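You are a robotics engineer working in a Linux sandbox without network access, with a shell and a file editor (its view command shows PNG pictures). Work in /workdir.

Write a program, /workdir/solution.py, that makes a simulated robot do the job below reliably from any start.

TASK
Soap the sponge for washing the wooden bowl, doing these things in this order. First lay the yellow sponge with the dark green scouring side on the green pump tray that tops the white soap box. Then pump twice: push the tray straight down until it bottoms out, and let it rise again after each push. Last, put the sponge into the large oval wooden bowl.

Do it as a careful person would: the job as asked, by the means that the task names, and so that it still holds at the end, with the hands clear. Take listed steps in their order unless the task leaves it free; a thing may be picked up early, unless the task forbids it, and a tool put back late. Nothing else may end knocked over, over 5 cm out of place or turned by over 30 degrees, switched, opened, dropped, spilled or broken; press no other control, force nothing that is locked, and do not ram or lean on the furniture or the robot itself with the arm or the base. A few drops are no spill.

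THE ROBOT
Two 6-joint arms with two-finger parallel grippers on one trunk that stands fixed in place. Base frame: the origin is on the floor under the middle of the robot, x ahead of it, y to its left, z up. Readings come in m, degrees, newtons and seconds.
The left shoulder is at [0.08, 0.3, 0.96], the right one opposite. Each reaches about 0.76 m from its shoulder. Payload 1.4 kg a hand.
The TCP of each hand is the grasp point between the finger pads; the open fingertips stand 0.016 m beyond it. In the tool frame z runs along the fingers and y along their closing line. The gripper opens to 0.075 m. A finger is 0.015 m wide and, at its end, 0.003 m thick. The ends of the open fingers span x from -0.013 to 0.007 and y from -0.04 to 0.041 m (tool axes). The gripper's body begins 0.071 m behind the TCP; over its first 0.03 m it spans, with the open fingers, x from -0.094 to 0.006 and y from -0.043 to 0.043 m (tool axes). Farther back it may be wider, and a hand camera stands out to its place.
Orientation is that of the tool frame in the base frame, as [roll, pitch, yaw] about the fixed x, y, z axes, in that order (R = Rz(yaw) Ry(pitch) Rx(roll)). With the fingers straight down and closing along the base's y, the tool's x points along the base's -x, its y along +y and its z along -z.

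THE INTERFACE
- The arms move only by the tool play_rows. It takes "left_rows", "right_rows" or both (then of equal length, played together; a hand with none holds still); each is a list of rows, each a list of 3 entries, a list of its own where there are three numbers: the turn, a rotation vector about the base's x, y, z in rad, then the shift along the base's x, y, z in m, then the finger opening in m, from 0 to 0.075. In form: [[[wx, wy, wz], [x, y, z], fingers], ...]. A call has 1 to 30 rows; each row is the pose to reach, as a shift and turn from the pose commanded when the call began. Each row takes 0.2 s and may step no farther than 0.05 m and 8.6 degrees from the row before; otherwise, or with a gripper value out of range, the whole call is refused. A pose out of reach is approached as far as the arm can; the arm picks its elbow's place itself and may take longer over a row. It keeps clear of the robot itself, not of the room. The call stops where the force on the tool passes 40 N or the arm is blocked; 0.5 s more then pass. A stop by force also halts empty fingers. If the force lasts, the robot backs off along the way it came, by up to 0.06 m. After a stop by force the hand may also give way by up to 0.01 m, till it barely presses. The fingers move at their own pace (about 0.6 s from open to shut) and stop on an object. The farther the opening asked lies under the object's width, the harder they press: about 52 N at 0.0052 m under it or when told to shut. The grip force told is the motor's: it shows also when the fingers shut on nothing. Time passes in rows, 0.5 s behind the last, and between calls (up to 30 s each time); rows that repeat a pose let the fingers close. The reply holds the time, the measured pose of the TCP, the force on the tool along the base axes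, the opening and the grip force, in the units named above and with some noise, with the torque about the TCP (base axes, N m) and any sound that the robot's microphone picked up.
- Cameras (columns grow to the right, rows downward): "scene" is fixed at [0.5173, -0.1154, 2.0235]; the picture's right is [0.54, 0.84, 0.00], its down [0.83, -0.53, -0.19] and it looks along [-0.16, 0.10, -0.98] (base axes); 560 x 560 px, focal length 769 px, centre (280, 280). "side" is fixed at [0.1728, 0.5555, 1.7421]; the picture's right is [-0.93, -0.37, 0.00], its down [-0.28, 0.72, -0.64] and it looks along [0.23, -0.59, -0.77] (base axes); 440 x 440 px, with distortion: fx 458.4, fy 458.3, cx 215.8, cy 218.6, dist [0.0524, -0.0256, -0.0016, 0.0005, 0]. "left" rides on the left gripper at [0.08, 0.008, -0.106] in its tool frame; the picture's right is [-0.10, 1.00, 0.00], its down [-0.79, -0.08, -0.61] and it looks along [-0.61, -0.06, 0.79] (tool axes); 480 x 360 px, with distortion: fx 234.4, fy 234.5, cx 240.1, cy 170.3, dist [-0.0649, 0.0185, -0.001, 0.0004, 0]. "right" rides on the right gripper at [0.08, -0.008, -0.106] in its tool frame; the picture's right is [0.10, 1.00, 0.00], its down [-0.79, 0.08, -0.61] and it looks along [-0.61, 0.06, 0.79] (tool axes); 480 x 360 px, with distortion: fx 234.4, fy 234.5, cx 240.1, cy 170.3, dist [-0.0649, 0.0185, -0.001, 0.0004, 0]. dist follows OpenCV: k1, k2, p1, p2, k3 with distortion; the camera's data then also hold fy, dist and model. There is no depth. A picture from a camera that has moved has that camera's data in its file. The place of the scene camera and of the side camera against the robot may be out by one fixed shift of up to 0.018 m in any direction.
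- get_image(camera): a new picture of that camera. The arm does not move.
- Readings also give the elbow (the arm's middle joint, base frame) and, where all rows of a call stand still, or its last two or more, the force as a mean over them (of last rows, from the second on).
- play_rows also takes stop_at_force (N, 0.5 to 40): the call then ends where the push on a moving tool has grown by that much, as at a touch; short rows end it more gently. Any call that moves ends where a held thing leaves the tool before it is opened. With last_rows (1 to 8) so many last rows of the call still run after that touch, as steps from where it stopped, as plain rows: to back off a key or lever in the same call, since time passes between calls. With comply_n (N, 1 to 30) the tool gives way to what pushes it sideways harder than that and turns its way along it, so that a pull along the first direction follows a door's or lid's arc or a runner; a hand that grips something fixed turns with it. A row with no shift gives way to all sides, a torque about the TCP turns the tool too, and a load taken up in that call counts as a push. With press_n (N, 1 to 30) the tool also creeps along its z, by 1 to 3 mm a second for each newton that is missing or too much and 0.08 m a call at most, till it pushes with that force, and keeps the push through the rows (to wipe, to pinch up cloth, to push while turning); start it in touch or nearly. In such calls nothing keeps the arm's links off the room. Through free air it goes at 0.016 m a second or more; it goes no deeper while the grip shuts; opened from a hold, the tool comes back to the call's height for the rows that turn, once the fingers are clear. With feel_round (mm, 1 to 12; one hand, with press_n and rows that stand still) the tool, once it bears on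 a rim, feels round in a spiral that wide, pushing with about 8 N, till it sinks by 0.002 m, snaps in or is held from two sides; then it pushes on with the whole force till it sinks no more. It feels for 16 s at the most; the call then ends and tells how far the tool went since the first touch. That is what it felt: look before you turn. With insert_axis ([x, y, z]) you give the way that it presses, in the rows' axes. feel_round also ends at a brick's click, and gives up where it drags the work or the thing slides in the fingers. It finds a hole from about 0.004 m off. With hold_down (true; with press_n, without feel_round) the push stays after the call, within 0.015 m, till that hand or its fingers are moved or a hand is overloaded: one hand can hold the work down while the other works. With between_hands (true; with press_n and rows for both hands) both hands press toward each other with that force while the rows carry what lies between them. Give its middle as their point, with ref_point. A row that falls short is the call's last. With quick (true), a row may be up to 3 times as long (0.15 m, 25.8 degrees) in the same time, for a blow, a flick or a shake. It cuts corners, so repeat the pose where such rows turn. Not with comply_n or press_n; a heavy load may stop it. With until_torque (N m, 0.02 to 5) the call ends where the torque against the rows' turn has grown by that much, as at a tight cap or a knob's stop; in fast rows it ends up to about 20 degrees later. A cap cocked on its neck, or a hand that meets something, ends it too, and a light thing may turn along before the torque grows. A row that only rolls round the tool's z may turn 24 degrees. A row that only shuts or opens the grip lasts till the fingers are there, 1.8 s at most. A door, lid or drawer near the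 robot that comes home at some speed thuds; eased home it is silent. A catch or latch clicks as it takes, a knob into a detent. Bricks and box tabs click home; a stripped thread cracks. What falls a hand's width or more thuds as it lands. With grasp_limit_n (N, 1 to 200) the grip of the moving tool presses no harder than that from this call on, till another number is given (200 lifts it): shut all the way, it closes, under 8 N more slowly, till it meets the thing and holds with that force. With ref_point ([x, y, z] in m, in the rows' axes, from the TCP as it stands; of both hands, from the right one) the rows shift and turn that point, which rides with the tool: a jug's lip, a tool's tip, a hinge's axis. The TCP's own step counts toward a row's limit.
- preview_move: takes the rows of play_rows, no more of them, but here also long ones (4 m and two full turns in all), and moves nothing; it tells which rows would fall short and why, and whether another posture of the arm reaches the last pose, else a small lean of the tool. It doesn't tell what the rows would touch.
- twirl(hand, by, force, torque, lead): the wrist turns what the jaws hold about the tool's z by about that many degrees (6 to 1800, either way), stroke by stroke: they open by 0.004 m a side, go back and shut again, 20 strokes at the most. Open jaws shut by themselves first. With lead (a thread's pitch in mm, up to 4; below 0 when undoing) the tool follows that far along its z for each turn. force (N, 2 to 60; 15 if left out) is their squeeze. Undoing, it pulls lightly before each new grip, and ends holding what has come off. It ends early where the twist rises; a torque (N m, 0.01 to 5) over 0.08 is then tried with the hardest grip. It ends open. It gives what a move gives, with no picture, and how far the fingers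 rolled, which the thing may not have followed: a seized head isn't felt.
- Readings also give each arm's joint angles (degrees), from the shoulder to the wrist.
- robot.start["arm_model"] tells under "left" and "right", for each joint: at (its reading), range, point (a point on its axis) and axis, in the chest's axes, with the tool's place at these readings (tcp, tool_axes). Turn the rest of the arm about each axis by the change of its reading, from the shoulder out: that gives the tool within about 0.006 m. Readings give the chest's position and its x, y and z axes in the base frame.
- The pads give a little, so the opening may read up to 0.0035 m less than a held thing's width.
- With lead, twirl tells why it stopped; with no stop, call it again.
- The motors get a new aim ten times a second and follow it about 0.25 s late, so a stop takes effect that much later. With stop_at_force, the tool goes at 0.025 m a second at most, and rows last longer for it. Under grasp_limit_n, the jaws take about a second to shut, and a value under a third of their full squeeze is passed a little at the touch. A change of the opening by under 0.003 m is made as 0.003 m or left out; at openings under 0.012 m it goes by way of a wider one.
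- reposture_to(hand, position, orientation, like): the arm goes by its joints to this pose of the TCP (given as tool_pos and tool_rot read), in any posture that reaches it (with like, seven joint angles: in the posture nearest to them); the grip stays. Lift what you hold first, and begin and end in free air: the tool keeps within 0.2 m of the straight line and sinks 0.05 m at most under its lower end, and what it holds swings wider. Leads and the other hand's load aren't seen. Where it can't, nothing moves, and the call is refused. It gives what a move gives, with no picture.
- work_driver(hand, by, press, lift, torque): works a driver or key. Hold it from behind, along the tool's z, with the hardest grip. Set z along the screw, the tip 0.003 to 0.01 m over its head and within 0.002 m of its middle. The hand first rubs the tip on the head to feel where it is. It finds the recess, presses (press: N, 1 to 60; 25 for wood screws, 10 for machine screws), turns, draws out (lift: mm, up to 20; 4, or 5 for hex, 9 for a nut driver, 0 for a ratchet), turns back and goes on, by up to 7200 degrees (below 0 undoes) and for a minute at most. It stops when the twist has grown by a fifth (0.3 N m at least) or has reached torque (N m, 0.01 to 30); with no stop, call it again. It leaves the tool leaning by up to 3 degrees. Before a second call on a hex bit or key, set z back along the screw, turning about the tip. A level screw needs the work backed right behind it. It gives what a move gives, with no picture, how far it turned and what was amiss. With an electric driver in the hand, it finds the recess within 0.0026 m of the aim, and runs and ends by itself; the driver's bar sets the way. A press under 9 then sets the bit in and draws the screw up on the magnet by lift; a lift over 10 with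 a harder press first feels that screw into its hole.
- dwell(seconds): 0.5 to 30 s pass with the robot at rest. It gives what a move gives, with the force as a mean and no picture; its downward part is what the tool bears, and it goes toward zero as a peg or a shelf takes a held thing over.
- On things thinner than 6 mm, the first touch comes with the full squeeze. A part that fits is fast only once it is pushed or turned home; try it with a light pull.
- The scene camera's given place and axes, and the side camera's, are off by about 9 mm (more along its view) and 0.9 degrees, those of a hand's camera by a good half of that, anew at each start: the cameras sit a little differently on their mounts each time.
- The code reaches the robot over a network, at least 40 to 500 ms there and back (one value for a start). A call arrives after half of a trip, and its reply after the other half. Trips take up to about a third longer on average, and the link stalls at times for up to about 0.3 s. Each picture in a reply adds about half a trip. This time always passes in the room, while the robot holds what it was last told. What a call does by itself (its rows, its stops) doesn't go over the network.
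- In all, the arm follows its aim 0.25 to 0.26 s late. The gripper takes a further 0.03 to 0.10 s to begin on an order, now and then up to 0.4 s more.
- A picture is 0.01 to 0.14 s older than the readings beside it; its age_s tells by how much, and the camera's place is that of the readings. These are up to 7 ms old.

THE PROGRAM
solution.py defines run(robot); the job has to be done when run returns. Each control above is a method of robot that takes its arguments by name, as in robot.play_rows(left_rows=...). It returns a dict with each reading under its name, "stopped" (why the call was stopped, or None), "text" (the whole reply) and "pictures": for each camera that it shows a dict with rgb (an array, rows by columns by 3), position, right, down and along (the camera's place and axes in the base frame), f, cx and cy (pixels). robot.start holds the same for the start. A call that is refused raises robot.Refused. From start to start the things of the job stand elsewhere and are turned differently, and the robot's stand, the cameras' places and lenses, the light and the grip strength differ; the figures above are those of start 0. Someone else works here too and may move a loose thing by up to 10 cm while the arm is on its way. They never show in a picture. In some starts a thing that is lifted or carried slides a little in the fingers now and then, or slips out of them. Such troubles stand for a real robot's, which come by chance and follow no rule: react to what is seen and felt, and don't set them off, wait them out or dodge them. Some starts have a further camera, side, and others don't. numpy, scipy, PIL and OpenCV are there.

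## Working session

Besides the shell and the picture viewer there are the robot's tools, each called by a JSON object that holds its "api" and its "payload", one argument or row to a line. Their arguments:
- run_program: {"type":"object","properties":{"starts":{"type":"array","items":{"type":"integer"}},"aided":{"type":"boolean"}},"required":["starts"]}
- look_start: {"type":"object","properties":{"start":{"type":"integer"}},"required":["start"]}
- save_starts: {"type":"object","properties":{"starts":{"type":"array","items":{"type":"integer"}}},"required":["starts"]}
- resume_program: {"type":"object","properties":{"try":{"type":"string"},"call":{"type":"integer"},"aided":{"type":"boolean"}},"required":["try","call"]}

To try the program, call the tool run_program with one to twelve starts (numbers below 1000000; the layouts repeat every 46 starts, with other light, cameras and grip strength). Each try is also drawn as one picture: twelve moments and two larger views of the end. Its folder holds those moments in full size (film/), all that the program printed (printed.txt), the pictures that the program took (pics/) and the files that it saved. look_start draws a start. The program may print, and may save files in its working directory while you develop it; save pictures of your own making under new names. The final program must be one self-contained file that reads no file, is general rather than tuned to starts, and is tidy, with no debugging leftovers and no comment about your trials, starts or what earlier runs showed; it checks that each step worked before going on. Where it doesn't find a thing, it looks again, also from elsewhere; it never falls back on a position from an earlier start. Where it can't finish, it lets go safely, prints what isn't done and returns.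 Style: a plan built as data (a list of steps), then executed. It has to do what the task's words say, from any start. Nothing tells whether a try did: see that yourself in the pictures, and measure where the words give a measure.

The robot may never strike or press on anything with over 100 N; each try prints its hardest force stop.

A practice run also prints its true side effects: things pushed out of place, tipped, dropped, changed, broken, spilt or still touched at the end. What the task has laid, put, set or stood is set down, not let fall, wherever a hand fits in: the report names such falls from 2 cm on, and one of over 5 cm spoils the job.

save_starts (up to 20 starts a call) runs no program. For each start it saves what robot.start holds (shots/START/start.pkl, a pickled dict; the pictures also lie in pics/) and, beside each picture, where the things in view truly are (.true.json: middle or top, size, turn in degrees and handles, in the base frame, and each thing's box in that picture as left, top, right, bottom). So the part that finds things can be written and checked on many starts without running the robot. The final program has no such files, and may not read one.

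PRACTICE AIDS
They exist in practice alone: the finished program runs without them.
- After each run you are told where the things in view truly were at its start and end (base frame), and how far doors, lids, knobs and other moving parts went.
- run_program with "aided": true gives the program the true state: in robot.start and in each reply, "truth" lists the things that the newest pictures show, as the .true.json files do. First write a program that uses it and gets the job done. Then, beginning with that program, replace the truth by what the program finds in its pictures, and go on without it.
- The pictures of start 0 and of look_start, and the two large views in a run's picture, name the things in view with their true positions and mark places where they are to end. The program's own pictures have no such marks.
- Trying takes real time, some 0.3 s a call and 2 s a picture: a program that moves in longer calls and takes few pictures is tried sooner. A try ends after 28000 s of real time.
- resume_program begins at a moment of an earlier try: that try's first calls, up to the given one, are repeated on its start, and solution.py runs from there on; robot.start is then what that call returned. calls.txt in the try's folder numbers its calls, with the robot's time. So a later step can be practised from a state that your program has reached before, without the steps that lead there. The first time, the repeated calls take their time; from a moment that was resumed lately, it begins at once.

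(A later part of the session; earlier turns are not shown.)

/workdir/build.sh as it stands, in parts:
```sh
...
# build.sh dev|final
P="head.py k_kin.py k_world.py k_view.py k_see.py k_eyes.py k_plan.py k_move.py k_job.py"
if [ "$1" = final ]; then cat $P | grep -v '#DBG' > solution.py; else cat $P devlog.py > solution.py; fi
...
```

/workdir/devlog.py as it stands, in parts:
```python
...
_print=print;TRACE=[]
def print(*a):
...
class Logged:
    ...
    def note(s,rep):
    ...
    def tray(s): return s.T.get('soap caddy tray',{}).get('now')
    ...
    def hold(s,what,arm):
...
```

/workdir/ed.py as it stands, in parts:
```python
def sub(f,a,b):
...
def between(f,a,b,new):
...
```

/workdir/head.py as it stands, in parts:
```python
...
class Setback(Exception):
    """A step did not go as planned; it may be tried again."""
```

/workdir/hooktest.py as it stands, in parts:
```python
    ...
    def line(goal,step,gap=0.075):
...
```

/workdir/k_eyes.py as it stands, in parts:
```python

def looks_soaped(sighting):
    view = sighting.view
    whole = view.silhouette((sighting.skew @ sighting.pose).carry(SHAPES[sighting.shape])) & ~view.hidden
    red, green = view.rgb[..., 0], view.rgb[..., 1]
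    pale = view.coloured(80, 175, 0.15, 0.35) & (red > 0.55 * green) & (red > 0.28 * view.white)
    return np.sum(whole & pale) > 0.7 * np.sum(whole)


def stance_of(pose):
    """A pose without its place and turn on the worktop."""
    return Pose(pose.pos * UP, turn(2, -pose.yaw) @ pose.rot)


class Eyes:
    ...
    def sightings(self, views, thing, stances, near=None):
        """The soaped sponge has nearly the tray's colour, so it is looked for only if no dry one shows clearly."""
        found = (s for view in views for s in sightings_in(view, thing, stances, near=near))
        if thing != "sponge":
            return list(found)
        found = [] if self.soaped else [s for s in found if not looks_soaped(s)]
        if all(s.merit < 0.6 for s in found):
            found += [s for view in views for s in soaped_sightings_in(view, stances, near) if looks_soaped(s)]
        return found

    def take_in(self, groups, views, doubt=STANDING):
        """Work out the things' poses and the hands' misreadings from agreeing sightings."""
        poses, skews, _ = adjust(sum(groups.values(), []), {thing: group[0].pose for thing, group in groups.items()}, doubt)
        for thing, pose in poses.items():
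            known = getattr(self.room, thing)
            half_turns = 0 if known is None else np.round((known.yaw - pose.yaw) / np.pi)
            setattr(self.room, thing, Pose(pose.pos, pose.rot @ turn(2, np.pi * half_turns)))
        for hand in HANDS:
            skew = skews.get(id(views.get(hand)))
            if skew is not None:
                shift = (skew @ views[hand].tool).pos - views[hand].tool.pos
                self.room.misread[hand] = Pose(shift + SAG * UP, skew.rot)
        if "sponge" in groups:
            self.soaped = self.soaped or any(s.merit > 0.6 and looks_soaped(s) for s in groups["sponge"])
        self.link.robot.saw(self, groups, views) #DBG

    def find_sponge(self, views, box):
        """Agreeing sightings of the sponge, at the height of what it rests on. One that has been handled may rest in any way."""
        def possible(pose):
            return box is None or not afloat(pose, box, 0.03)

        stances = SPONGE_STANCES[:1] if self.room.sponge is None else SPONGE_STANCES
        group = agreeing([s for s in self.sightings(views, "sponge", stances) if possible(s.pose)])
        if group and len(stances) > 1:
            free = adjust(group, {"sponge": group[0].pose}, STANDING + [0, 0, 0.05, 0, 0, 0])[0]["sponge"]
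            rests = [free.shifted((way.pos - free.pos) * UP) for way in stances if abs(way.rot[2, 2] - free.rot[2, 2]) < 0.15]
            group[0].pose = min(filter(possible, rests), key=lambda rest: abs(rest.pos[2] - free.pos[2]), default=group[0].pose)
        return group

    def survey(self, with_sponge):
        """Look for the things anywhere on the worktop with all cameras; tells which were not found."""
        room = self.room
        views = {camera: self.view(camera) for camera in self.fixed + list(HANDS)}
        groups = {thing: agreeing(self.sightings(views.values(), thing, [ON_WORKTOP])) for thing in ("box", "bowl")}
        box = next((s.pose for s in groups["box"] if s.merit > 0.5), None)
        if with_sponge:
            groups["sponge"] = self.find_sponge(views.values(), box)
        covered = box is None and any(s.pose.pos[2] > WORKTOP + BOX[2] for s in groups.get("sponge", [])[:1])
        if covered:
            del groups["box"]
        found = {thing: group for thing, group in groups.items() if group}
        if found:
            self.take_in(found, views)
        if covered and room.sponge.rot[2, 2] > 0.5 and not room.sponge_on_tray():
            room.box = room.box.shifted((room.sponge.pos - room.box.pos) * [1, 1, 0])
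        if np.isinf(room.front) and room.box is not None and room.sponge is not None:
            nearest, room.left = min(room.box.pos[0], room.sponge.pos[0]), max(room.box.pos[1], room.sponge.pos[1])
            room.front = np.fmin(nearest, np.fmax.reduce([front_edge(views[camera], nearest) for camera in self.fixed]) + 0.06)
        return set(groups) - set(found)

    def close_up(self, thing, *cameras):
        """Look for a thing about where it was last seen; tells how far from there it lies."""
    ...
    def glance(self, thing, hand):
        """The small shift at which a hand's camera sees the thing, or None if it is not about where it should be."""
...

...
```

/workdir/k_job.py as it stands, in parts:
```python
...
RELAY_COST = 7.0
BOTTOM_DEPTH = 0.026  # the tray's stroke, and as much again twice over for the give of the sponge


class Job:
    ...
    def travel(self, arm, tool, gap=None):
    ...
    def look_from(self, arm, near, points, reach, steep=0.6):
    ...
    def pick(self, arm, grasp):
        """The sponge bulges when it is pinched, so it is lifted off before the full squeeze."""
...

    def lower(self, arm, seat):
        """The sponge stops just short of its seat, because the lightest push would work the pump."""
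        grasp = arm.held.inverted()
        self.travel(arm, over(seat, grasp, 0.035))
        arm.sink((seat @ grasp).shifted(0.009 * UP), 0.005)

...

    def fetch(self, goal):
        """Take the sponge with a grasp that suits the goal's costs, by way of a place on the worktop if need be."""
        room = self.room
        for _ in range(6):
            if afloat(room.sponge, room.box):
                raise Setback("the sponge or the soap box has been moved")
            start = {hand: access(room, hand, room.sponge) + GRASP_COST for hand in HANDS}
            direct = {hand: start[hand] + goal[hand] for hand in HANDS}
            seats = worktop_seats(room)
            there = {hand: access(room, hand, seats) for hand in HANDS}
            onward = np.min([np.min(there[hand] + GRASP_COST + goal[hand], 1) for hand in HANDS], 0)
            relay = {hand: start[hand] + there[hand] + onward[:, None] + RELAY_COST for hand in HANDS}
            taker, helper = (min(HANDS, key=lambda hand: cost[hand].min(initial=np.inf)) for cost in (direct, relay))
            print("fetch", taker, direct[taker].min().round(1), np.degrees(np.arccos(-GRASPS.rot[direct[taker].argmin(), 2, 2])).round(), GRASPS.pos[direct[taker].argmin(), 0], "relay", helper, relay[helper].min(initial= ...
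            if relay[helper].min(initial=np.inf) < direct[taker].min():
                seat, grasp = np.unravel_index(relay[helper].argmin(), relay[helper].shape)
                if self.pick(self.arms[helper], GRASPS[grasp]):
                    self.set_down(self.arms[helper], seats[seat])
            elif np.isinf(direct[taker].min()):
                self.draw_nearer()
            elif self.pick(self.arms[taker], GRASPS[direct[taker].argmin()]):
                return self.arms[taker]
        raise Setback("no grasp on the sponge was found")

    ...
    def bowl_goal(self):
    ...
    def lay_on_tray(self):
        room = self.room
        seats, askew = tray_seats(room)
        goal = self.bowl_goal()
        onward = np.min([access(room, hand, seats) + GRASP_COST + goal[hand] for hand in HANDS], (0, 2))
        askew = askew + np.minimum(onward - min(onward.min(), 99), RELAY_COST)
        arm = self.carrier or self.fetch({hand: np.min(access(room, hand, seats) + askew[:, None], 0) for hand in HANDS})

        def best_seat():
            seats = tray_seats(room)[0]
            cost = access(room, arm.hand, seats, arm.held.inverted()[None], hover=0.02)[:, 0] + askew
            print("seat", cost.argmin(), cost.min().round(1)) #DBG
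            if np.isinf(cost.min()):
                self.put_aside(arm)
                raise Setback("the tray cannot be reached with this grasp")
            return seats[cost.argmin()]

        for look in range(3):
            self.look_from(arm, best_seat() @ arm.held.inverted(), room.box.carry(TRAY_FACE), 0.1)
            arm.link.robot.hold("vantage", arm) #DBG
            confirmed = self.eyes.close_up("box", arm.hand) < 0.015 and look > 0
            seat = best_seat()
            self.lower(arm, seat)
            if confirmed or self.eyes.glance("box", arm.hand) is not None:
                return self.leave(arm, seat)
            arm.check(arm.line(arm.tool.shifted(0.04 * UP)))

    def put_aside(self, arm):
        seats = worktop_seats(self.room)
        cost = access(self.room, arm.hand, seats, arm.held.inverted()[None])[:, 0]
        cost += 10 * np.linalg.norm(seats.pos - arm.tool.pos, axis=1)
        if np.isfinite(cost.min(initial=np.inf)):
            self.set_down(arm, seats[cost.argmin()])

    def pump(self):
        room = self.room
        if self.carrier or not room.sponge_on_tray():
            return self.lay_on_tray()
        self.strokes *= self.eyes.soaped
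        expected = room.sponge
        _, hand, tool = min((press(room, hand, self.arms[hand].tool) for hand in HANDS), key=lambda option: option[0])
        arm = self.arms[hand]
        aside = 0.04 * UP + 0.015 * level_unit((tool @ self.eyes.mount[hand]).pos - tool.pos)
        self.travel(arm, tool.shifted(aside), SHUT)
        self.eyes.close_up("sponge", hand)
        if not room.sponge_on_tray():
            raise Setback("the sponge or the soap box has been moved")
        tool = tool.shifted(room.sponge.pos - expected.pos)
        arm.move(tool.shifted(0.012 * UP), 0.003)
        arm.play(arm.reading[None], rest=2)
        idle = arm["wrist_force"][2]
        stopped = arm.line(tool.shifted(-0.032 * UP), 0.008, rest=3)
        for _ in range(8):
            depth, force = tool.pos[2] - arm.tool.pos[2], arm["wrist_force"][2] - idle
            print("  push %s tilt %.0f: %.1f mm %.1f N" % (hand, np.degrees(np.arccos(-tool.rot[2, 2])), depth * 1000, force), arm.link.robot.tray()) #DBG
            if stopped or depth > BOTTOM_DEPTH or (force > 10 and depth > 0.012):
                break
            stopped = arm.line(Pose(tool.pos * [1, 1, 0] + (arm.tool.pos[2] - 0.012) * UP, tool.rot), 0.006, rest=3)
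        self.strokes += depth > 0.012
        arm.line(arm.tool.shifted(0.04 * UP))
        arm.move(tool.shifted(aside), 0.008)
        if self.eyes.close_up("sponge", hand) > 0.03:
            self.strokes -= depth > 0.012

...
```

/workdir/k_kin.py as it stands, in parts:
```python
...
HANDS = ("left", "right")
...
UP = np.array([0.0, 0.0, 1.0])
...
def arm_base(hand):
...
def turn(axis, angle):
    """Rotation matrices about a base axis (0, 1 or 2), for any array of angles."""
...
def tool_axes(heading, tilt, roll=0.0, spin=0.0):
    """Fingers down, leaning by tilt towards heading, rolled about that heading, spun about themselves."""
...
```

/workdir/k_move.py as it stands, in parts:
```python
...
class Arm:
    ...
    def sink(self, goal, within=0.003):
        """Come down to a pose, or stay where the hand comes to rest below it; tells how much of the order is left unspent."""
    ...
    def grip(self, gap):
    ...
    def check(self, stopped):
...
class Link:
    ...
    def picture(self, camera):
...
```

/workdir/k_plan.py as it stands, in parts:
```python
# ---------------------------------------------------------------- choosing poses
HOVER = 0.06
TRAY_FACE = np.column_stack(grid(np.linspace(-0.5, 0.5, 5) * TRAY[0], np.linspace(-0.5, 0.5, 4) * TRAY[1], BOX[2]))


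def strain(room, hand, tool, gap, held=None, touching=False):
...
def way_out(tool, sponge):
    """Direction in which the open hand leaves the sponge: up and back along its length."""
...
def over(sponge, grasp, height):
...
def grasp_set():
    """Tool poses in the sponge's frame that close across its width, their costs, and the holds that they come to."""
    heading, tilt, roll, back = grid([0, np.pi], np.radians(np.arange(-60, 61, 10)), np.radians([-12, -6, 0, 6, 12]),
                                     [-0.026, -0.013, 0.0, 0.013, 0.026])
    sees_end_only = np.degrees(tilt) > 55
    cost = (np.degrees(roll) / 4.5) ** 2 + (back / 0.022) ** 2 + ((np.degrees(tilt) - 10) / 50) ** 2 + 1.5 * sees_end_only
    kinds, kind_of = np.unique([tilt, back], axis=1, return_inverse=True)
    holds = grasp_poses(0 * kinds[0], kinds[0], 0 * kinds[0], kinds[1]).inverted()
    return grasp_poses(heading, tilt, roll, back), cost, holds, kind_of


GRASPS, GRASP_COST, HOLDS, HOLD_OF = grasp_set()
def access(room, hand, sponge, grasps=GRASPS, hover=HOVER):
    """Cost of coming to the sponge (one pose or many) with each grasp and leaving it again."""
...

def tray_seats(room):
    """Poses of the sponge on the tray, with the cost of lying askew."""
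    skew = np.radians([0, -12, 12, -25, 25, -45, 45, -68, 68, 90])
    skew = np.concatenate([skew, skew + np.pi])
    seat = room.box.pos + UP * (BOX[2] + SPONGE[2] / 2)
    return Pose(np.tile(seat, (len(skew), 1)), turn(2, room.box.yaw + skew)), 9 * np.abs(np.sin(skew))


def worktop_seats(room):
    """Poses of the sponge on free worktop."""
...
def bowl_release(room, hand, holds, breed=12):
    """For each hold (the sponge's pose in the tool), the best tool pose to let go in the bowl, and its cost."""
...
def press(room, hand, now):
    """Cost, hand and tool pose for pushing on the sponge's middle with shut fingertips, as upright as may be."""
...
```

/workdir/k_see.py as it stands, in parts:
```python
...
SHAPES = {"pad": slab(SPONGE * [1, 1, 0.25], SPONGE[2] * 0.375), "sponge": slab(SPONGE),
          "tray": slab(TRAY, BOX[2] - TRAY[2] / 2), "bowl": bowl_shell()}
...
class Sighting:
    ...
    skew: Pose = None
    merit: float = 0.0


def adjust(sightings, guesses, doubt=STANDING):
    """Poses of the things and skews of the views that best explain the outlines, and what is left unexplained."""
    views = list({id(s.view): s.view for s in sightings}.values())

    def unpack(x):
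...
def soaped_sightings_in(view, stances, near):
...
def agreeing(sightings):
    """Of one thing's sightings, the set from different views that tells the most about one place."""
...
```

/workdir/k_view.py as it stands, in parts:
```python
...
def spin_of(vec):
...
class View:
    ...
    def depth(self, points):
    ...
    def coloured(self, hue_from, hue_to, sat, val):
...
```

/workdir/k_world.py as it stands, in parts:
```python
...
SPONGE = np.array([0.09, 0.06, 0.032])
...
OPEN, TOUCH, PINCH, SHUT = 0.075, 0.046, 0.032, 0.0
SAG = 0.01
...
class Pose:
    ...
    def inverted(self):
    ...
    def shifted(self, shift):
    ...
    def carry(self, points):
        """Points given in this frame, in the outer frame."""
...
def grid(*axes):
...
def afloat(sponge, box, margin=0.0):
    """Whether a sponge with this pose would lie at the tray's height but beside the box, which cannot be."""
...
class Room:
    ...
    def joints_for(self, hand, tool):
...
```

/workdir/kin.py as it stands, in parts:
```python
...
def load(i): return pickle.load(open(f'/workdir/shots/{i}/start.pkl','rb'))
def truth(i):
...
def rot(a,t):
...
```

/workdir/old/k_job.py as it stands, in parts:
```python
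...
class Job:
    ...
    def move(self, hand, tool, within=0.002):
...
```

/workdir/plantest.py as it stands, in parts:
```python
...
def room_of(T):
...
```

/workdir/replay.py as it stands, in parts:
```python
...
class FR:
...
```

```bash
cd /workdir && cat > fartest.py <<'E'
import sys,time
from kin import load,truth
exec(open('plantest.py').read().split("if __name__")[0])
T=truth(18);r=room_of(T);print(r.box.pos,np.degrees(r.box.yaw),r.front)
out=[]
for i in range(46):
    try: q=room_of(truth(i));out.append((round(np.linalg.norm((q.box.pos-arm_base('left'))[:2]),3),i,q.box.pos[:2].round(3),round(np.degrees(q.box.yaw))))
    except Exception as e: pass
for o in sorted(out,key=lambda o:-o[0])[:8]: print(o)
for dx in (-0.02,-0.01,0,0.005,0.01,0.02,0.03,0.05):
    r=room_of(T);r.box=r.box.shifted([dx,0,0]);seats,askew=tray_seats(r)
    for hov in (HOVER,0.02):
        c=access(r,'left',seats,hover=hov)+askew[:,None]+GRASP_COST
        s,g=np.unravel_index(c.argmin(),c.shape)
        print(dx,hov,'%.1f'%c.min(),np.isfinite(c).sum(),'seat',s,'tilt %.0f'%np.degrees(np.arccos(-GRASPS.rot[g,2,2])),GRASPS.pos[g],np.degrees(r.joints_for('left',seats[s]@GRASPS[g])[0]).round(),end=' | ')
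    r.sponge=seats[0];print('press %.1f'%press(r,'left',Pose(r.sponge.pos,tool_axes(0,0.5)))[0])
E
python3 fartest.py
```

```text
[0.678 0.175 0.91 ] -166.0 0.426
(np.float64(0.631), 18, array([0.678, 0.175]), -166)
(np.float64(0.615), 38, array([0.662, 0.173]), 28)
(np.float64(0.61), 31, array([0.648, 0.138]), -83)
(np.float64(0.607), 23, array([0.626, 0.081]), 63)
(np.float64(0.603), 36, array([0.654, 0.199]), 94)
(np.float64(0.6), 10, array([0.618, 0.08 ]), 171)
(np.float64(0.593), 45, array([0.588, 0.029]), -91)
(np.float64(0.588), 35, array([ 0.545, -0.033]), -93)Traceback (most recent call last):
  File "/workdir/fartest.py", line 15, in <module>
    print(dx,hov,'%.1f'%c.min(),np.isfinite(c).sum(),'seat',s,'tilt %.0f'%np.degrees(np.arccos(-GRASPS.rot[g,2,2])),GRASPS.pos[g],np.degrees(r.joints_for('left',seats[s]@GRASPS[g])[0]).round(),end=' | ')
    ~~~~~^^^^^^^^^^^^^^^^^^^^^^^^^^^^^^^^^^^^^^^^^^^^^^^^^^^^^^^^^^^^^^^^^^^^^^^^^^^^^^^^^^^^^^^^^^^^^^^^^^^^^^^^^^^^^^^^^^^^^^^^^^^^^^^^^^^^^^^^^^^^^^^^^^^^^^^^^^^^^^^^^^^^^^^^^^^^^^^^^^^^^^^^^^^^^^^^^^
TypeError: print() got an unexpected keyword argument 'end'
```

```bash
cd /workdir && sed -i "s/,end=' | ')/)/; s/^for o in sorted.*$//; s/^    r.sponge=seats\[0\];print(/    r.sponge=seats[0];_print(/; s/^        print(dx/        _print(dx/" fartest.py && python3 fartest.py; python3 - <<'E'
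import pickle
L=pickle.load(open('/workdir/runs/022_start64/log.pkl','rb'));s=L[0][2];print(s['chest position'],s['chest axes'])
E
cat runs/011_start18/printed.txt | head -40
```

```text
[0.678 0.175 0.91 ] -166.0 0.426
-0.02 0.06 1.1 350 seat 0 tilt 50 [ 0.013 -0.     0.002] [-17.  46.  50.  39. -23. -21.]
-0.02 0.02 1.0 394 seat 0 tilt 50 [ 0.    -0.     0.002] [-17.  50.  42.  42. -23. -21.]
press 2.5
-0.01 0.06 1.5 258 seat 0 tilt 50 [ 0.013 -0.     0.002] [-17.  50.  43.  42. -23. -21.]
-0.01 0.02 1.3 288 seat 0 tilt 50 [ 0.013 -0.     0.002] [-17.  50.  43.  42. -23. -21.]
press 2.6
0 0.06 2.5 166 seat 0 tilt 50 [ 0.026 -0.     0.002] [-17.  49.  44.  41. -23. -21.]
0 0.02 2.2 180 seat 0 tilt 50 [ 0.026 -0.     0.002] [-17.  49.  44.  41. -23. -21.]
press 2.8
0.005 0.06 2.8 148 seat 0 tilt 60 [ 0.013 -0.     0.001] [-18.  44.  60.  20. -27. -17.]
0.005 0.02 2.5 154 seat 0 tilt 50 [ 0.026 -0.     0.002] [-17.  51.  40.  43. -23. -21.]
press 2.9
0.01 0.06 3.8 112 seat 11 tilt 50 [-0.013 -0.     0.002] [-14.  53.  38.  40. -12. -10.]
0.01 0.02 3.1 124 seat 0 tilt 50 [ 0.026 -0.     0.002] [-17.  54.  36.  45. -23. -21.]
press 2.9
0.02 0.06 3.9 48 seat 0 tilt 60 [ 0.026 -0.     0.001] [-18.  45.  59.  21. -27. -17.]
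0.02 0.02 3.9 52 seat 0 tilt 60 [ 0.026 -0.     0.001] [-18.  45.  59.  21. -27. -17.]
press 3.4
0.03 0.06 5.8 14 seat 11 tilt 60 [-0.026 -0.     0.001] [-15.  43.  62.  15. -14.  -8.]
0.03 0.02 5.8 16 seat 11 tilt 60 [-0.026 -0.     0.001] [-15.  43.  62.  15. -14.  -8.]
press 4.8
0.05 0.06 inf 0 seat 0 tilt 61 [0.026 0.001 0.007] [-21.  47.  71.   9. -35. 170.]
0.05 0.02 inf 0 seat 0 tilt 61 [0.026 0.001 0.007] [-21.  47.  71.   9. -35. 170.]
press inf
[0.0002, -0.0002, 0.9599] [[1.0, 0.0, 0.0], [0.0, 1.0, 0.0], [0.0, 0.0, 1.0]]
== 1 #0 find the sponge, the soap box and the bowl
  12 saw box 0.80/0.77/0.43 d[ 8  7 -1] 0° bowl 0.82/0.65/0.52/0.51 d[9 5 0] 1° sponge 0.93/0.87/0.58/0.44 d[8 6 0] 0°
== 14 #11 lay the sponge on the tray
fetch left 5.7 51.0 -0.026 relay right 13.2
  17 saw sponge 0.74 d[ 1 13 -2] -1° mis z-1 [3 4 0]
  off [13.  2. 21.] 2.0
  21 saw sponge 0.83 d[ 3 15 -2] -1° mis z-3 [3 4 0]
  off [1. 0. 2.] 0.0
  26 gripped l g3.9 32mm true-believed [ -1 -14   1] top 20
  28 lifted l g3.7 32mm true-believed [ -2 -16  -3] top 22
seat 0 0.2
  31 vantage l g4.2 32mm true-believed [  0 -10   4] top 24
  32 saw box 0.54 d[-2  9 -3] -1° mis z-4 [1 7 0]
seat 0 0.2
  36 release l g3.2 32mm true-believed [-4 -8  0] top 24
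  39 saw sponge 0.66 d[ 2  2 -2] -1° mis z-6 [1 6 0]
== 41 #33 pump the first time
  44 saw sponge 0.66 d[ 3 -2 -3] -1° mis z-8 [0 6 0]
  push left tilt 50: 19.9 mm 3.9 N 0.0056
  push left tilt 50: 24.9 mm 5.3 N 0.008
  54 saw sponge 1.00 d[ 1 -3 -2] -1° mis z-7 [0 5 0] S
== 56 #45 pump the second time
  59 saw sponge 1.00 d[ 0 -3 -2] -1° mis z-7 [0 5 0] S
  push left tilt 50: 20.8 mm 1.3 N 0.005
  push left tilt 50: 25.4 mm 2.2 N 0.0079
  69 saw sponge 1.00 d[-3 -3 -3] -1° mis z-8 [1 4 0] S
== 71 #57 put the sponge into the bowl
fetch left 40.5 60.0 -0.0 relay left 20.5
  74 saw sponge 1.00 d[-2  3 -2] -1° mis z-6 [1 6 0] S
  off [10.  7. 24.] 3.0
  77 saw sponge 0.99 d[-1  6 -2] 0° mis z-6 [1 6 0] S
  off [2. 3. 1.] 1.0
  82 gripped l g5.4 32mm true-believed [ 3 -4 -3] top 20
  84 lifted l g5.1 32mm true-believed [20 -8 36] top 20
  92 release l g5.3 32mm true-believed [  4 -11  -8] top 19
  95 saw sponge 1.00 d[-2 11 -2] -1° mis z-0 [3 4 0] S
fetch right 10.1 50.0 -0.026 relay right 17.6
  99 saw sponge 1.00 d[-6  3  0] -3° mis z11 [2 0 0] S
  off [ 7.  3. 18.] 2.0
  105 saw sponge 1.00 d[-4 -2  0] -5° mis z12 [3 1 0] S
```

```bash
cd /workdir && cat survrep.py; cat > /tmp/t64.py <<'E'
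exec(open('replay.py').read())
L=pickle.load(open('runs/022_start64/log.pkl','rb'));fr=FR(L[0][2]);lg=Logged(fr);job=Job(lg)
for n,k,r in L[:12]:
    lg.note(r)
    if n=='play_rows': job.eyes.link.state=r
    if n=='get_image': fr.pics[k['camera']]=r['pictures'][k['camera']]
job.eyes.survey(True);r=job.room
print(r.box.pos,np.degrees(r.box.yaw),r.front,r.left,r.bowl.pos)
for h in HANDS: print(r.misread[h].pos,np.degrees(Rotation.from_matrix(r.misread[h].rot).as_rotvec()))
seats,askew=tray_seats(r);print(access(r,'left',seats).min(),access(r,'left',seats,hover=0.02).min())
m=r.misread['left'];r.misread['left']=Pose(m.pos,np.eye(3));print(access(r,'left',seats).min())
r.misread['left']=Pose(SAG*UP,m.rot);print(access(r,'left',seats).min())
E
python3 /tmp/t64.py
```

```text
exec(open('replay.py').read())
import glob
def is_survey(i,L): return L[i][1]['camera']=='right' and L[i-1][0]=='get_image' and L[i-1][1]['camera']=='left' and i>20
for d in sys.argv[1:]:
  n=0
  for i,job,cam,L in replay(d,is_survey):
    n+=1
    if n>3: break
    t=job.room.sponge;job.eyes.soaped=any('pump the second' in str(k) for m,k,r in L[:i] if m=='mark');box=job.room.box;t0=time.time()
    miss=job.eyes.survey(True);p=job.room.sponge
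    print(d,i,miss,'true',t.pos,'err',((p.pos-t.pos)*1000).round(),'yaw %.0f'%((np.degrees(p.yaw-t.yaw)+90)%180-90),'flat %.1f'%p.rot[2,2],'box',((job.room.box.pos-box.pos)*1000).round(),'%.0f s'%(time.time()-t0))
    if p.rot[2,2]<0.9: print('   sweep',[np.round(sweep(job.room,h,q)[0],1) for h in HANDS for q in range(4)],[np.min(access(job.room,h,p)) for h in HANDS])
  4 saw box 0.86/0.84/0.65 d[5 2 3] 0° bowl 0.72/0.79/0.79/0.50 d[ 4  1 -2] 0° sponge 0.93/0.92/0.59/0.37 d[ 6  1 -1] 0°
[0.683 0.177 0.913] 14.066211411189109 0.43823574357671885 0.17667195391851973 [ 0.745 -0.125  0.908]
[-0.005  0.012 -0.004] [ 4.258  5.505 -0.694]
[0.001 0.003 0.014] [ 1.436  1.015 -3.143]
0.0 0.0
0.0
0.0
```

```bash
cd /workdir && cat >> /tmp/t64.py <<'E'
r.misread['left']=m
print('sponge',r.sponge.pos,np.degrees(r.sponge.yaw),r.sponge.rot)
goal=job.bowl_goal();print({h:np.isfinite(goal[h]).sum() for h in HANDS})
for h in HANDS:
    a=access(r,h,seats);s=access(r,h,r.sponge);print(h,np.isfinite(a).any(0).sum(),np.isfinite(s).sum(),(np.isfinite(a).any(0)&np.isfinite(s)).sum())
    tilt=np.degrees(np.arcsin(GRASPS.rot[:,0,2]*np.sign(GRASPS.rot[:,1,1]))).round()
    print(np.unique(tilt[np.isfinite(a).any(0)]),np.unique(tilt[np.isfinite(s)]))
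    ws=worktop_seats(r);t=access(r,h,ws);print(len(ws.pos),np.unique(tilt[np.isfinite(t).any(0)]))
E
python3 /tmp/t64.py
```

```text
  4 saw box 0.86/0.84/0.65 d[5 2 3] 0° bowl 0.72/0.79/0.79/0.50 d[ 4  1 -2] 0° sponge 0.93/0.92/0.59/0.37 d[ 6  1 -1] 0°
[0.683 0.177 0.913] 14.066211411189109 0.43823574357671885 0.17667195391851973 [ 0.745 -0.125  0.908]
[-0.005  0.012 -0.004] [ 4.258  5.505 -0.694]
[0.001 0.003 0.014] [ 1.436  1.015 -3.143]
0.0 0.0
0.0
0.0
sponge [0.473 0.05  0.925] 33.25397859403784 [[ 0.836 -0.548 -0.003]
 [ 0.548  0.836  0.   ]
 [ 0.002 -0.002  1.   ]]
{'left': np.int64(650), 'right': np.int64(650)}
left 32 77 0
[50. 60.] [-40. -30. -20. -10.  20.  30.  40.]
228 [-40. -30. -20. -10.   0.  10.  20.  30.  40.]
right 0 40 0
[] [30. 40.]
228 [-40. -30. -20. -10.   0.  10.  20.  30.  40.]
```

```bash
cd /workdir && cat > retreat.py <<'E'
import glob,pickle,sys,numpy as np
np.set_printoptions(precision=0,suppress=True)
R=[]
for d in sorted(sum([glob.glob(f'runs/{p}') for p in sys.argv[1:]],[])):
    try: L=pickle.load(open(d+'/log.pkl','rb'));tr=open(d+'/trace.txt').read().split('\n')
    except Exception: continue
    def sp(i):
        while True:
            t=[t for t in L[i][2].get('truth',[]) if t['name']=='sponge']
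            if t: return np.array(t[0]['centre'])
            i-=1
    for k,l in enumerate(tr[:-1]):
        if ' release ' in l and 'left' not in tr[k+1].split()[:1]:
            i=int(l.split()[0])+1;j=next(int(x.split()[0]) for x in tr[k+1:] if ' saw ' in x)
            R.append((d[5:],i,(sp(i)-sp(i-1))*1000,(sp(j)-sp(i))*1000))
a=np.array([np.linalg.norm(r[3]) for r in R]);print(len(a),'moved >1.5:',(a>1.5).sum(),'>4:',(a>4).sum())
b=np.array([np.linalg.norm(r[2][:2]) for r in R]);print('sideways at release',np.percentile(b,[50,75,90,98]),'drop',np.percentile([-r[2][2] for r in R],[0,10,50,90,100]))
for r in R:
    if np.linalg.norm(r[3])>2.5: print(*r)
E
python3 retreat.py '014_*' '015_*' '016_*' '017_*' '018_*' '022_*'
```

```text
Traceback (most recent call last):
  File "/workdir/retreat.py", line 14, in <module>
    i=int(l.split()[0])+1;j=next(int(x.split()[0]) for x in tr[k+1:] if ' saw ' in x)
                            ~~~~^^^^^^^^^^^^^^^^^^^^^^^^^^^^^^^^^^^^^^^^^^^^^^^^^^^^^
StopIteration
```

```bash
cd /workdir && sed -i "s/if ' release ' in l and 'left' not in tr\[k+1\].split()\[:1\]:/if ' release ' in l and ' saw ' in tr[k+1] and ' sponge ' in tr[k+1] and 'bowl' not in [x for x in tr[:k] if x[:4] in ('bowl','seat','fetc')][-1]:/" retreat.py && python3 retreat.py '014_*' '015_*' '016_*' '017_*' '018_*' '022_*'
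```

```text
98 moved >1.5: 10 >4: 9
sideways at release [ 1.  2.  2. 12.] drop [ -2.   2.   5.  13. 202.]
014_start16 80 [ 1.  0. -6.] [-12.   0.  26.]
015_start29 100 [ 2. -2. -1.] [-2.  6.  0.]
016_start28 92 [  2. -12.   0.] [3. 7. 0.]
016_start33 45 [ 2. -1. -5.] [-8.  0.  0.]
016_start39 97 [-1.  0. -5.] [-14.   0.  32.]
017_start33 45 [ 2.  0. -5.] [-6.  0.  0.]
018_start43 53 [  0.   0. -21.] [ -7. -15.  35.]
022_start57 45 [  87.  143. -202.] [ -2.   0. -13.]
022_start60 58 [ 1. -1. -8.] [  5. -28.  26.]
```

```bash
cd /workdir && cat ed.py build.sh && python3 - <<'E'
from ed import *
# --- planning: slanted set-downs
sub('k_plan.py','''HOVER = 0.06
''','''HOVER = 0.06
TILTS = np.radians(np.arange(-60, 61, 10))
SLANTS, SLANT_COST = np.radians([0, -10, 10, -20, 20]), 12.0
''')
sub('k_plan.py','''    heading, tilt, roll, back = grid([0, np.pi], np.radians(np.arange(-60, 61, 10)), np.radians([-12, -6, 0, 6, 12]),
                                     [-0.026, -0.013, 0.0, 0.013, 0.026])
''','''    heading, tilt, roll, back = grid([0, np.pi], TILTS, np.radians([-12, -6, 0, 6, 12]), [-0.026, -0.013, 0.0, 0.013, 0.026])
''')
sub('k_plan.py','''def tray_seats(room):''','''def aslant(cost):
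    """Costs of laying the sponge down with each grasp, from those of access: one end of it may come down first."""
    slant = np.abs(TILTS[:, None] - TILTS)
    extra = np.where(slant < SLANTS.max() + 0.01, SLANT_COST * slant, np.inf)
    by_tilt = cost.reshape(len(cost), 2, 1, len(TILTS), len(GRASP_COST) // (2 * len(TILTS)))
    return np.min(by_tilt + extra[..., None], -2).reshape(cost.shape)


def laying(room, arm, seats, seat_cost):
    """The best of these seats for the sponge in an arm's hand, and the sponge's pose for letting go there; or None."""
    poses = seats[:, None] @ Pose(np.abs(SLANTS)[:, None] * SPONGE[0] / 4 * UP, turn(1, SLANTS))
    cost = access(room, arm.hand, poses, arm.held.inverted()[None], hover=0.02)[..., 0] + SLANT_COST * np.abs(SLANTS) + seat_cost[:, None]
    if np.isinf(cost.min(initial=np.inf)):
        return None
    seat, slant = np.unravel_index(cost.argmin(), cost.shape)
    print("seat", seat, np.degrees(SLANTS[slant]).round(), cost.min().round(1)) #DBG
    return seats[seat], poses[seat, slant]


def tray_seats(room):''')

# --- job
between('k_job.py','    def lower(self, arm, seat):','    def fetch(self, goal):','''    def lower(self, arm, pose):
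        """The sponge stops just short of its seat, because the lightest push would work the pump."""
        grasp = arm.held.inverted()
        self.travel(arm, over(pose, grasp, 0.035))
        arm.sink((pose @ grasp).shifted(0.009 * UP), 0.005)

    def release(self, arm):
        arm.link.robot.hold("release", arm) #DBG
        arm.held = None
        arm.grip(OPEN)

    def draw_off(self, arm):
        """Centre the open fingers on the sponge, and take them away from it."""
        sponge, tool = self.room.sponge, arm.tool
        shift, across = self.eyes.glance("sponge", arm.hand), sponge.rot[:, 1]
        off = 0.0 if shift is None else across @ (sponge.pos + shift - tool.pos - 0.012 * tool.rot[:, 2])
        print("  off centre %.1f" % (1000 * off)) #DBG
        tool = tool.shifted(off * across)
        if abs(off) > 0.0015:
            arm.line(tool, 0.003)
        for height, step in ((0.035, 0.005), (HOVER, 0.01)):
            arm.line(tool.shifted(height * way_out(tool, sponge)), step)

    def leave(self, arm, seat):
        """A fingertip can catch the sponge's edge and lift it; the sponge then looks too near, and is put back."""
        room, misread = self.room, self.room.misread[arm.hand]
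        seat = seat.shifted(((arm.tool @ arm.held).pos - seat.pos) * [1, 1, 0])
        self.release(arm)
        tool = arm.tool
        for attempt in range(3):
            room.sponge, room.misread[arm.hand] = seat, misread
            if attempt:
                arm.move(tool, 0.003)
            self.draw_off(arm)
            self.eyes.close_up("sponge", arm.hand)
            if room.misread[arm.hand].pos[2] < misread.pos[2] + 0.014:
                break

    def set_down(self, arm, seats, seat_cost):
        choice = laying(self.room, arm, seats, seat_cost)
        if choice:
            seat, pose = choice
            self.lower(arm, pose)
            self.leave(arm, seat)

    def put_aside(self, arm):
        seats = worktop_seats(self.room)
        self.set_down(arm, seats, 10 * np.linalg.norm(seats.pos - arm.tool.pos, axis=1))

''')
between('k_job.py','    def put_aside(self, arm):\n        seats = worktop_seats(self.room)\n        cost','    def pump(self):','')
E
grep -n "put_aside" k_job.py
```

```text
def sub(f,a,b):
    s=open(f).read();assert s.count(a)==1,(f,a,s.count(a));open(f,'w').write(s.replace(a,b))
def between(f,a,b,new):
    s=open(f).read();i=s.index(a);j=s.index(b,i) if b else len(s);open(f,'w').write(s[:i]+new+s[j:])
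#!/bin/bash
# build.sh dev|final
P="head.py k_kin.py k_world.py k_view.py k_see.py k_eyes.py k_plan.py k_move.py k_job.py"
if [ "$1" = final ]; then cat $P | grep -v '#DBG' > solution.py; else cat $P devlog.py > solution.py; fi
python -c "import ast;ast.parse(open('solution.py').read())" && wc -l solution.py
134:    def put_aside(self, arm):
217:                self.put_aside(arm)
298:                self.put_aside(arm)
340:        for action in (lambda: self.carrier and self.put_aside(self.carrier), self.clear_hands):
```

```bash
cd /workdir && python3 - <<'E'
from ed import *
sub('k_job.py','''        room = self.room
        for _ in range(6):
            if afloat(room.sponge, room.box):''','''        room = self.room
        if all(np.isinf(goal[hand].min()) for hand in HANDS):
            raise Setback("the sponge's next place lies out of reach")
        for _ in range(6):
            if afloat(room.sponge, room.box):''')
sub('k_job.py','''            relay = {hand: start[hand] + there[hand] + onward[:, None] + RELAY_COST for hand in HANDS}''',
'''            relay = {hand: start[hand] + aslant(there[hand]) + onward[:, None] + RELAY_COST for hand in HANDS}''')
sub('k_job.py','''                seat, grasp = np.unravel_index(relay[helper].argmin(), relay[helper].shape)
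                if self.pick(self.arms[helper], GRASPS[grasp]):
                    self.set_down(self.arms[helper], seats[seat])
''','''                if self.pick(self.arms[helper], GRASPS[relay[helper].min(0).argmin()]):
                    self.set_down(self.arms[helper], seats, onward)
''')
sub('k_job.py','''    def set_down(self, arm, seats, seat_cost):
        choice = laying(self.room, arm, seats, seat_cost)
        if choice:
            seat, pose = choice
            self.lower(arm, pose)
            self.leave(arm, seat)
''','''    def set_down(self, arm, seats, seat_cost):
        choice = laying(self.room, arm, seats, seat_cost)
        if choice is None:
            raise Setback("there is no free place for the sponge")
        seat, pose = choice
        self.lower(arm, pose)
        self.leave(arm, seat)
''')
between('k_job.py','        arm = self.carrier or self.fetch({hand: np.min(access(room, hand, seats) + askew','    def pump(self):','''        arm = self.carrier or self.fetch({hand: np.min(aslant(access(room, hand, seats)) + askew[:, None], 0) for hand in HANDS})

        def best_seat():
            choice = laying(room, arm, tray_seats(room)[0], askew)
            if choice is None:
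                self.put_aside(arm)
                raise Setback("the tray cannot be reached with this grasp")
            return choice

        for look in range(3):
            self.look_from(arm, best_seat()[1] @ arm.held.inverted(), room.box.carry(TRAY_FACE), 0.1)
            arm.link.robot.hold("vantage", arm) #DBG
            confirmed = self.eyes.close_up("box", arm.hand) < 0.015 and look > 0
            seat, pose = best_seat()
            self.lower(arm, pose)
            if confirmed or self.eyes.glance("box", arm.hand) is not None:
                return self.leave(arm, seat)
            arm.check(arm.line(arm.tool.shifted(0.04 * UP)))

''')
sub('k_job.py','''BOTTOM_DEPTH = 0.026  # the tray's stroke, and as much again twice over for the give of the sponge
''','''# The sponge gives more than the tray travels: a push has bottomed out at this depth, or sooner by so much a newton.
BOTTOM_DEPTH, DEPTH_PER_NEWTON = 0.035, 0.0012
''')
sub('k_job.py','''            if stopped or depth > BOTTOM_DEPTH or (force > 10 and depth > 0.012):''','''            if stopped or depth + DEPTH_PER_NEWTON * force > BOTTOM_DEPTH:''')
sub('k_job.py','''        for _ in range(8):
            depth, force''','''        for _ in range(10):
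            depth, force''')

# --- the bare tray
sub('k_see.py','''    merit: float = 0.0

''','''    merit: float = 0.0

    @property
    def silhouette(self):
        return self.view.silhouette((self.skew @ self.pose).carry(SHAPES[self.shape]))

''')
between('k_eyes.py','def looks_soaped','def stance_of','''def looks_pale(sighting):
    """Whether a sighting has the colour of the soaped sponge, or of the tray."""
    view = sighting.view
    whole = sighting.silhouette & ~view.hidden
    red, green = view.rgb[..., 0], view.rgb[..., 1]
    pale = view.coloured(80, 175, 0.15, 0.35) & (red > 0.55 * green) & (red > 0.28 * view.white)
    return np.sum(whole & pale) > 0.7 * np.sum(whole)


def shows_hole(sighting):
    """Whether a sighting has a dot in it, like the soap hole in the bare tray."""
    view = sighting.view
    radius = int(0.006 * view.focal[0] / max(view.depth(sighting.pose.pos), 0.05)) + 1
    ring = cv2.circle(np.zeros((2 * radius + 1,) * 2, np.uint8), (radius, radius), radius, 1)
    red = np.log(view.rgb[..., 0] + 0.01)
    inner = sighting.silhouette & (cv2.erode(view.coloured(80, 175, 0.15, 0.15).astype(np.uint8), ring) > 0)
    return np.any(inner & (np.maximum(cv2.erode(red, ring) - red, red - cv2.dilate(red, ring)) > 0.37))


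def coincide(sighting, other):
    """Whether two sightings show the same patch of one picture."""
    if sighting.view is not other.view:
        return False
    patch, other_patch = sighting.silhouette, other.silhouette
    return np.sum(patch & other_patch) > 0.5 * np.sum(patch | other_patch)


''')
sub('k_eyes.py','''        found = [] if self.soaped else [s for s in found if not looks_soaped(s)]
        if all(s.merit < 0.6 for s in found):
            found += [s for view in views for s in soaped_sightings_in(view, stances, near) if looks_soaped(s)]
''','''        found = [] if self.soaped else [s for s in found if not looks_pale(s)]
        if all(s.merit < 0.6 for s in found):
            found += [s for view in views for s in soaped_sightings_in(view, stances, near) if looks_pale(s) and not shows_hole(s)]
''')
sub('k_eyes.py','any(s.merit > 0.6 and looks_soaped(s)','any(s.merit > 0.6 and looks_pale(s)')
sub('k_eyes.py','''    def find_sponge(self, views, box):''','''    def find_sponge(self, views, box, bare_tray):''')
sub('k_eyes.py','''        group = agreeing([s for s in self.sightings(views, "sponge", stances) if possible(s.pose)])
''','''        group = agreeing([s for s in self.sightings(views, "sponge", stances)
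                          if possible(s.pose) and not any(coincide(s, tray) for tray in bare_tray)])
''')
sub('k_eyes.py','''            groups["sponge"] = self.find_sponge(views.values(), box)
''','''            groups["sponge"] = self.find_sponge(views.values(), box, groups["box"] * any(map(shows_hole, groups["box"])))
''')
E
./build.sh dev; cat > plan2.py <<'E'
import sys,time
from kin import load,truth
exec(open('plantest.py').read().split("if __name__")[0])
rng=np.random.default_rng(1)
class A: pass
def plan(r,goal):
    start = {hand: access(r, hand, r.sponge) + GRASP_COST for hand in HANDS}
    direct = min((start[hand] + goal[hand]).min() for hand in HANDS)
    seats = worktop_seats(r);there = {hand: access(r, hand, seats) for hand in HANDS}
    onward = np.min([np.min(there[hand] + GRASP_COST + goal[hand], 1) for hand in HANDS], 0)
    relay = min((start[hand] + aslant(there[hand]) + onward[:, None] + RELAY_COST).min(initial=np.inf) for hand in HANDS)
    return round(direct,1),round(relay,1)
for i in map(int,sys.argv[1:]):
  for k in range(2):
    r=room_of(truth(i));r.box=r.box.shifted([0.008,0,0]);r.bowl=r.bowl.shifted([0.008,0,0])
    for h in HANDS: r.misread[h]=Pose(SAG*UP+rng.normal(0,0.007,3),spin_of(rng.normal(0,0.05,3)))
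    seats,askew=tray_seats(r);goal={hand: bowl_release(r, hand, HOLDS)[1][HOLD_OF] for hand in HANDS}
    onward = np.min([access(r, hand, seats) + GRASP_COST + goal[hand] for hand in HANDS], (0, 2))
    askew = askew + np.minimum(onward - min(onward.min(), 99), RELAY_COST)
    g={hand: np.min(aslant(access(r, hand, seats)) + askew[:, None], 0) for hand in HANDS}
    a=plan(r,g);r.sponge=seats[np.argmin(askew+np.min([access(r,h,seats).min(1) for h in HANDS],0))]
    _print(i,'tray',*a,'press %.1f'%min(press(r,h,Pose(r.sponge.pos,tool_axes(0,0.5)))[0] for h in HANDS),'bowl',*plan(r,goal),flush=True)
E
export OMP_NUM_THREADS=1; (python3 plan2.py $(seq 0 22) > /tmp/p1.txt &  python3 plan2.py $(seq 23 45) > /tmp/p2.txt; wait); cat /tmp/p1.txt /tmp/p2.txt | paste - - 
```

```text
1640 solution.py
0 tray 4.6 11.2 press 0.6 bowl 13.4 19.8	0 tray 6.1 11.3 press 0.6 bowl 14.6 20.3
1 tray 12.7 14.3 press 1.1 bowl 41.8 20.7	1 tray 11.3 14.3 press 1.1 bowl 42.3 20.4
2 tray inf inf press 0.7 bowl 17.1 20.3	2 tray 11.2 18.4 press 0.5 bowl 21.9 20.4
3 tray inf inf press 1.2 bowl 3.9 8.8	3 tray inf inf press 1.3 bowl 4.2 9.9
4 tray 0.3 7.5 press 0.7 bowl 2.5 9.5	4 tray 0.4 7.5 press 0.8 bowl 2.1 9.3
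5 tray 9.5 14.1 press 0.8 bowl 25.5 17.9	5 tray 7.3 14.1 press 0.5 bowl inf 18.0
6 tray 0.4 7.5 press 1.2 bowl 28.1 20.9	6 tray 2.8 10.0 press 0.9 bowl 35.2 26.8
7 tray 6.1 13.3 press 0.7 bowl 22.4 18.8	7 tray 2.4 9.8 press 1.0 bowl 14.3 18.5
8 tray 2.5 9.5 press 1.7 bowl 20.3 21.9	8 tray 2.9 10.0 press 1.4 bowl 18.4 23.1
9 tray 1.5 7.4 press 0.5 bowl 0.7 7.9	9 tray 1.3 7.4 press 0.5 bowl 0.9 8.0
10 tray 8.8 13.7 press 2.6 bowl 15.5 18.7	10 tray 8.6 13.0 press 2.3 bowl 13.2 17.1
11 tray 10.9 15.2 press 2.2 bowl 31.2 23.5	11 tray 10.7 15.1 press 2.1 bowl 30.9 25.4
12 tray inf inf press 1.2 bowl 46.0 40.5	12 tray inf inf press 1.2 bowl 42.8 36.6
13 tray inf inf press 1.0 bowl 10.9 11.4	13 tray inf inf press 1.2 bowl 51.9 18.2
14 tray 1.8 8.7 press 1.0 bowl 8.2 14.7	14 tray 3.5 10.7 press 1.3 bowl 13.8 22.4
15 tray 13.9 13.9 press 0.8 bowl 24.2 23.2	15 tray 7.1 11.2 press 0.7 bowl 17.1 18.4
16 tray 11.3 15.2 press 1.4 bowl 30.3 23.7	16 tray 10.9 14.1 press 1.1 bowl 30.3 24.1
17 tray 5.3 14.8 press 0.8 bowl 4.4 11.0	17 tray 5.2 14.1 press 0.9 bowl 5.1 13.2
18 tray 5.0 12.2 press 3.2 bowl 48.9 27.1	18 tray 7.0 12.7 press 3.0 bowl 48.8 26.8
19 tray 8.6 11.2 press 1.2 bowl 8.9 16.5	19 tray 8.7 10.9 press 0.9 bowl 12.1 16.9
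20 tray 7.6 14.8 press 1.8 bowl 6.0 11.8	20 tray 5.9 13.0 press 1.6 bowl 5.9 8.2
21 tray 4.0 9.2 press 0.9 bowl 10.5 17.8	21 tray 4.1 9.3 press 1.0 bowl 10.9 18.5
22 tray 0.2 7.2 press 0.4 bowl 27.1 32.5	22 tray 0.3 7.4 press 0.5 bowl 21.6 26.5
23 tray 10.2 17.9 press 2.5 bowl 12.3 22.7	23 tray 17.1 23.6 press 2.5 bowl 17.9 24.7
24 tray 7.4 14.7 press 1.1 bowl 27.9 8.4	24 tray 7.4 14.7 press 1.1 bowl 27.5 7.9
25 tray 6.4 13.4 press 1.7 bowl 3.7 15.0	25 tray 7.0 14.0 press 1.5 bowl 4.8 16.2
26 tray 5.6 8.0 press 0.7 bowl 24.0 18.1	26 tray 8.5 11.6 press 0.8 bowl 32.5 24.2
27 tray 8.6 10.9 press 0.7 bowl 38.8 26.8	27 tray 5.3 9.2 press 0.9 bowl 35.6 24.9
28 tray inf 17.5 press 1.5 bowl 2.1 11.4	28 tray 13.5 14.5 press 1.0 bowl 2.0 11.0
29 tray 13.0 14.5 press 1.0 bowl 50.8 18.4	29 tray 9.7 9.5 press 0.9 bowl 29.1 21.1
30 tray 4.5 11.7 press 1.2 bowl 8.2 15.1	30 tray 2.5 9.5 press 1.5 bowl 3.4 13.2
31 tray 17.1 24.5 press 2.8 bowl inf 29.5	31 tray 16.0 23.2 press 2.4 bowl inf 37.0
32 tray 7.3 14.5 press 0.8 bowl 14.4 23.7	32 tray 7.4 14.5 press 0.9 bowl inf 18.3
33 tray 8.3 15.4 press 1.5 bowl 22.3 24.1	33 tray 7.0 14.0 press 1.2 bowl 19.1 23.2
34 tray 0.4 7.4 press 1.4 bowl 6.4 13.8	34 tray 2.5 9.5 press 1.3 bowl 12.5 22.0
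35 tray 7.1 14.2 press 1.9 bowl 16.2 26.6	35 tray 7.9 14.8 press 1.8 bowl 12.0 20.9
36 tray 10.3 17.4 press 2.2 bowl 18.7 16.4	36 tray 11.4 18.5 press 2.2 bowl 22.9 22.0
37 tray 2.6 9.6 press 0.7 bowl 10.3 14.4	37 tray 7.3 14.3 press 0.9 bowl 19.2 19.0
38 tray 11.1 14.9 press 2.6 bowl 49.5 29.7	38 tray 8.6 13.8 press 2.5 bowl 46.5 24.7
39 tray 7.7 15.0 press 1.0 bowl 30.8 8.2	39 tray 7.2 14.3 press 0.8 bowl 25.8 7.8
40 tray 7.4 14.4 press 1.4 bowl 37.4 26.1	40 tray 7.4 14.4 press 1.6 bowl 42.9 32.1
41 tray 11.2 14.6 press 0.7 bowl 51.0 20.8	41 tray 11.1 14.5 press 0.7 bowl 49.0 20.7
42 tray 5.2 9.8 press 1.5 bowl 6.6 15.0	42 tray 5.6 9.5 press 1.2 bowl 8.4 13.3
43 tray 3.8 11.0 press 1.6 bowl 3.7 11.3	43 tray 2.4 9.4 press 1.3 bowl 1.0 9.6
44 tray 4.0 11.0 press 1.0 bowl 15.9 18.3	44 tray 4.0 11.2 press 1.1 bowl 14.3 18.2
45 tray 12.2 16.6 press 1.9 bowl 26.6 24.8	45 tray 13.1 15.6 press 2.1 bowl 17.8 23.3
```

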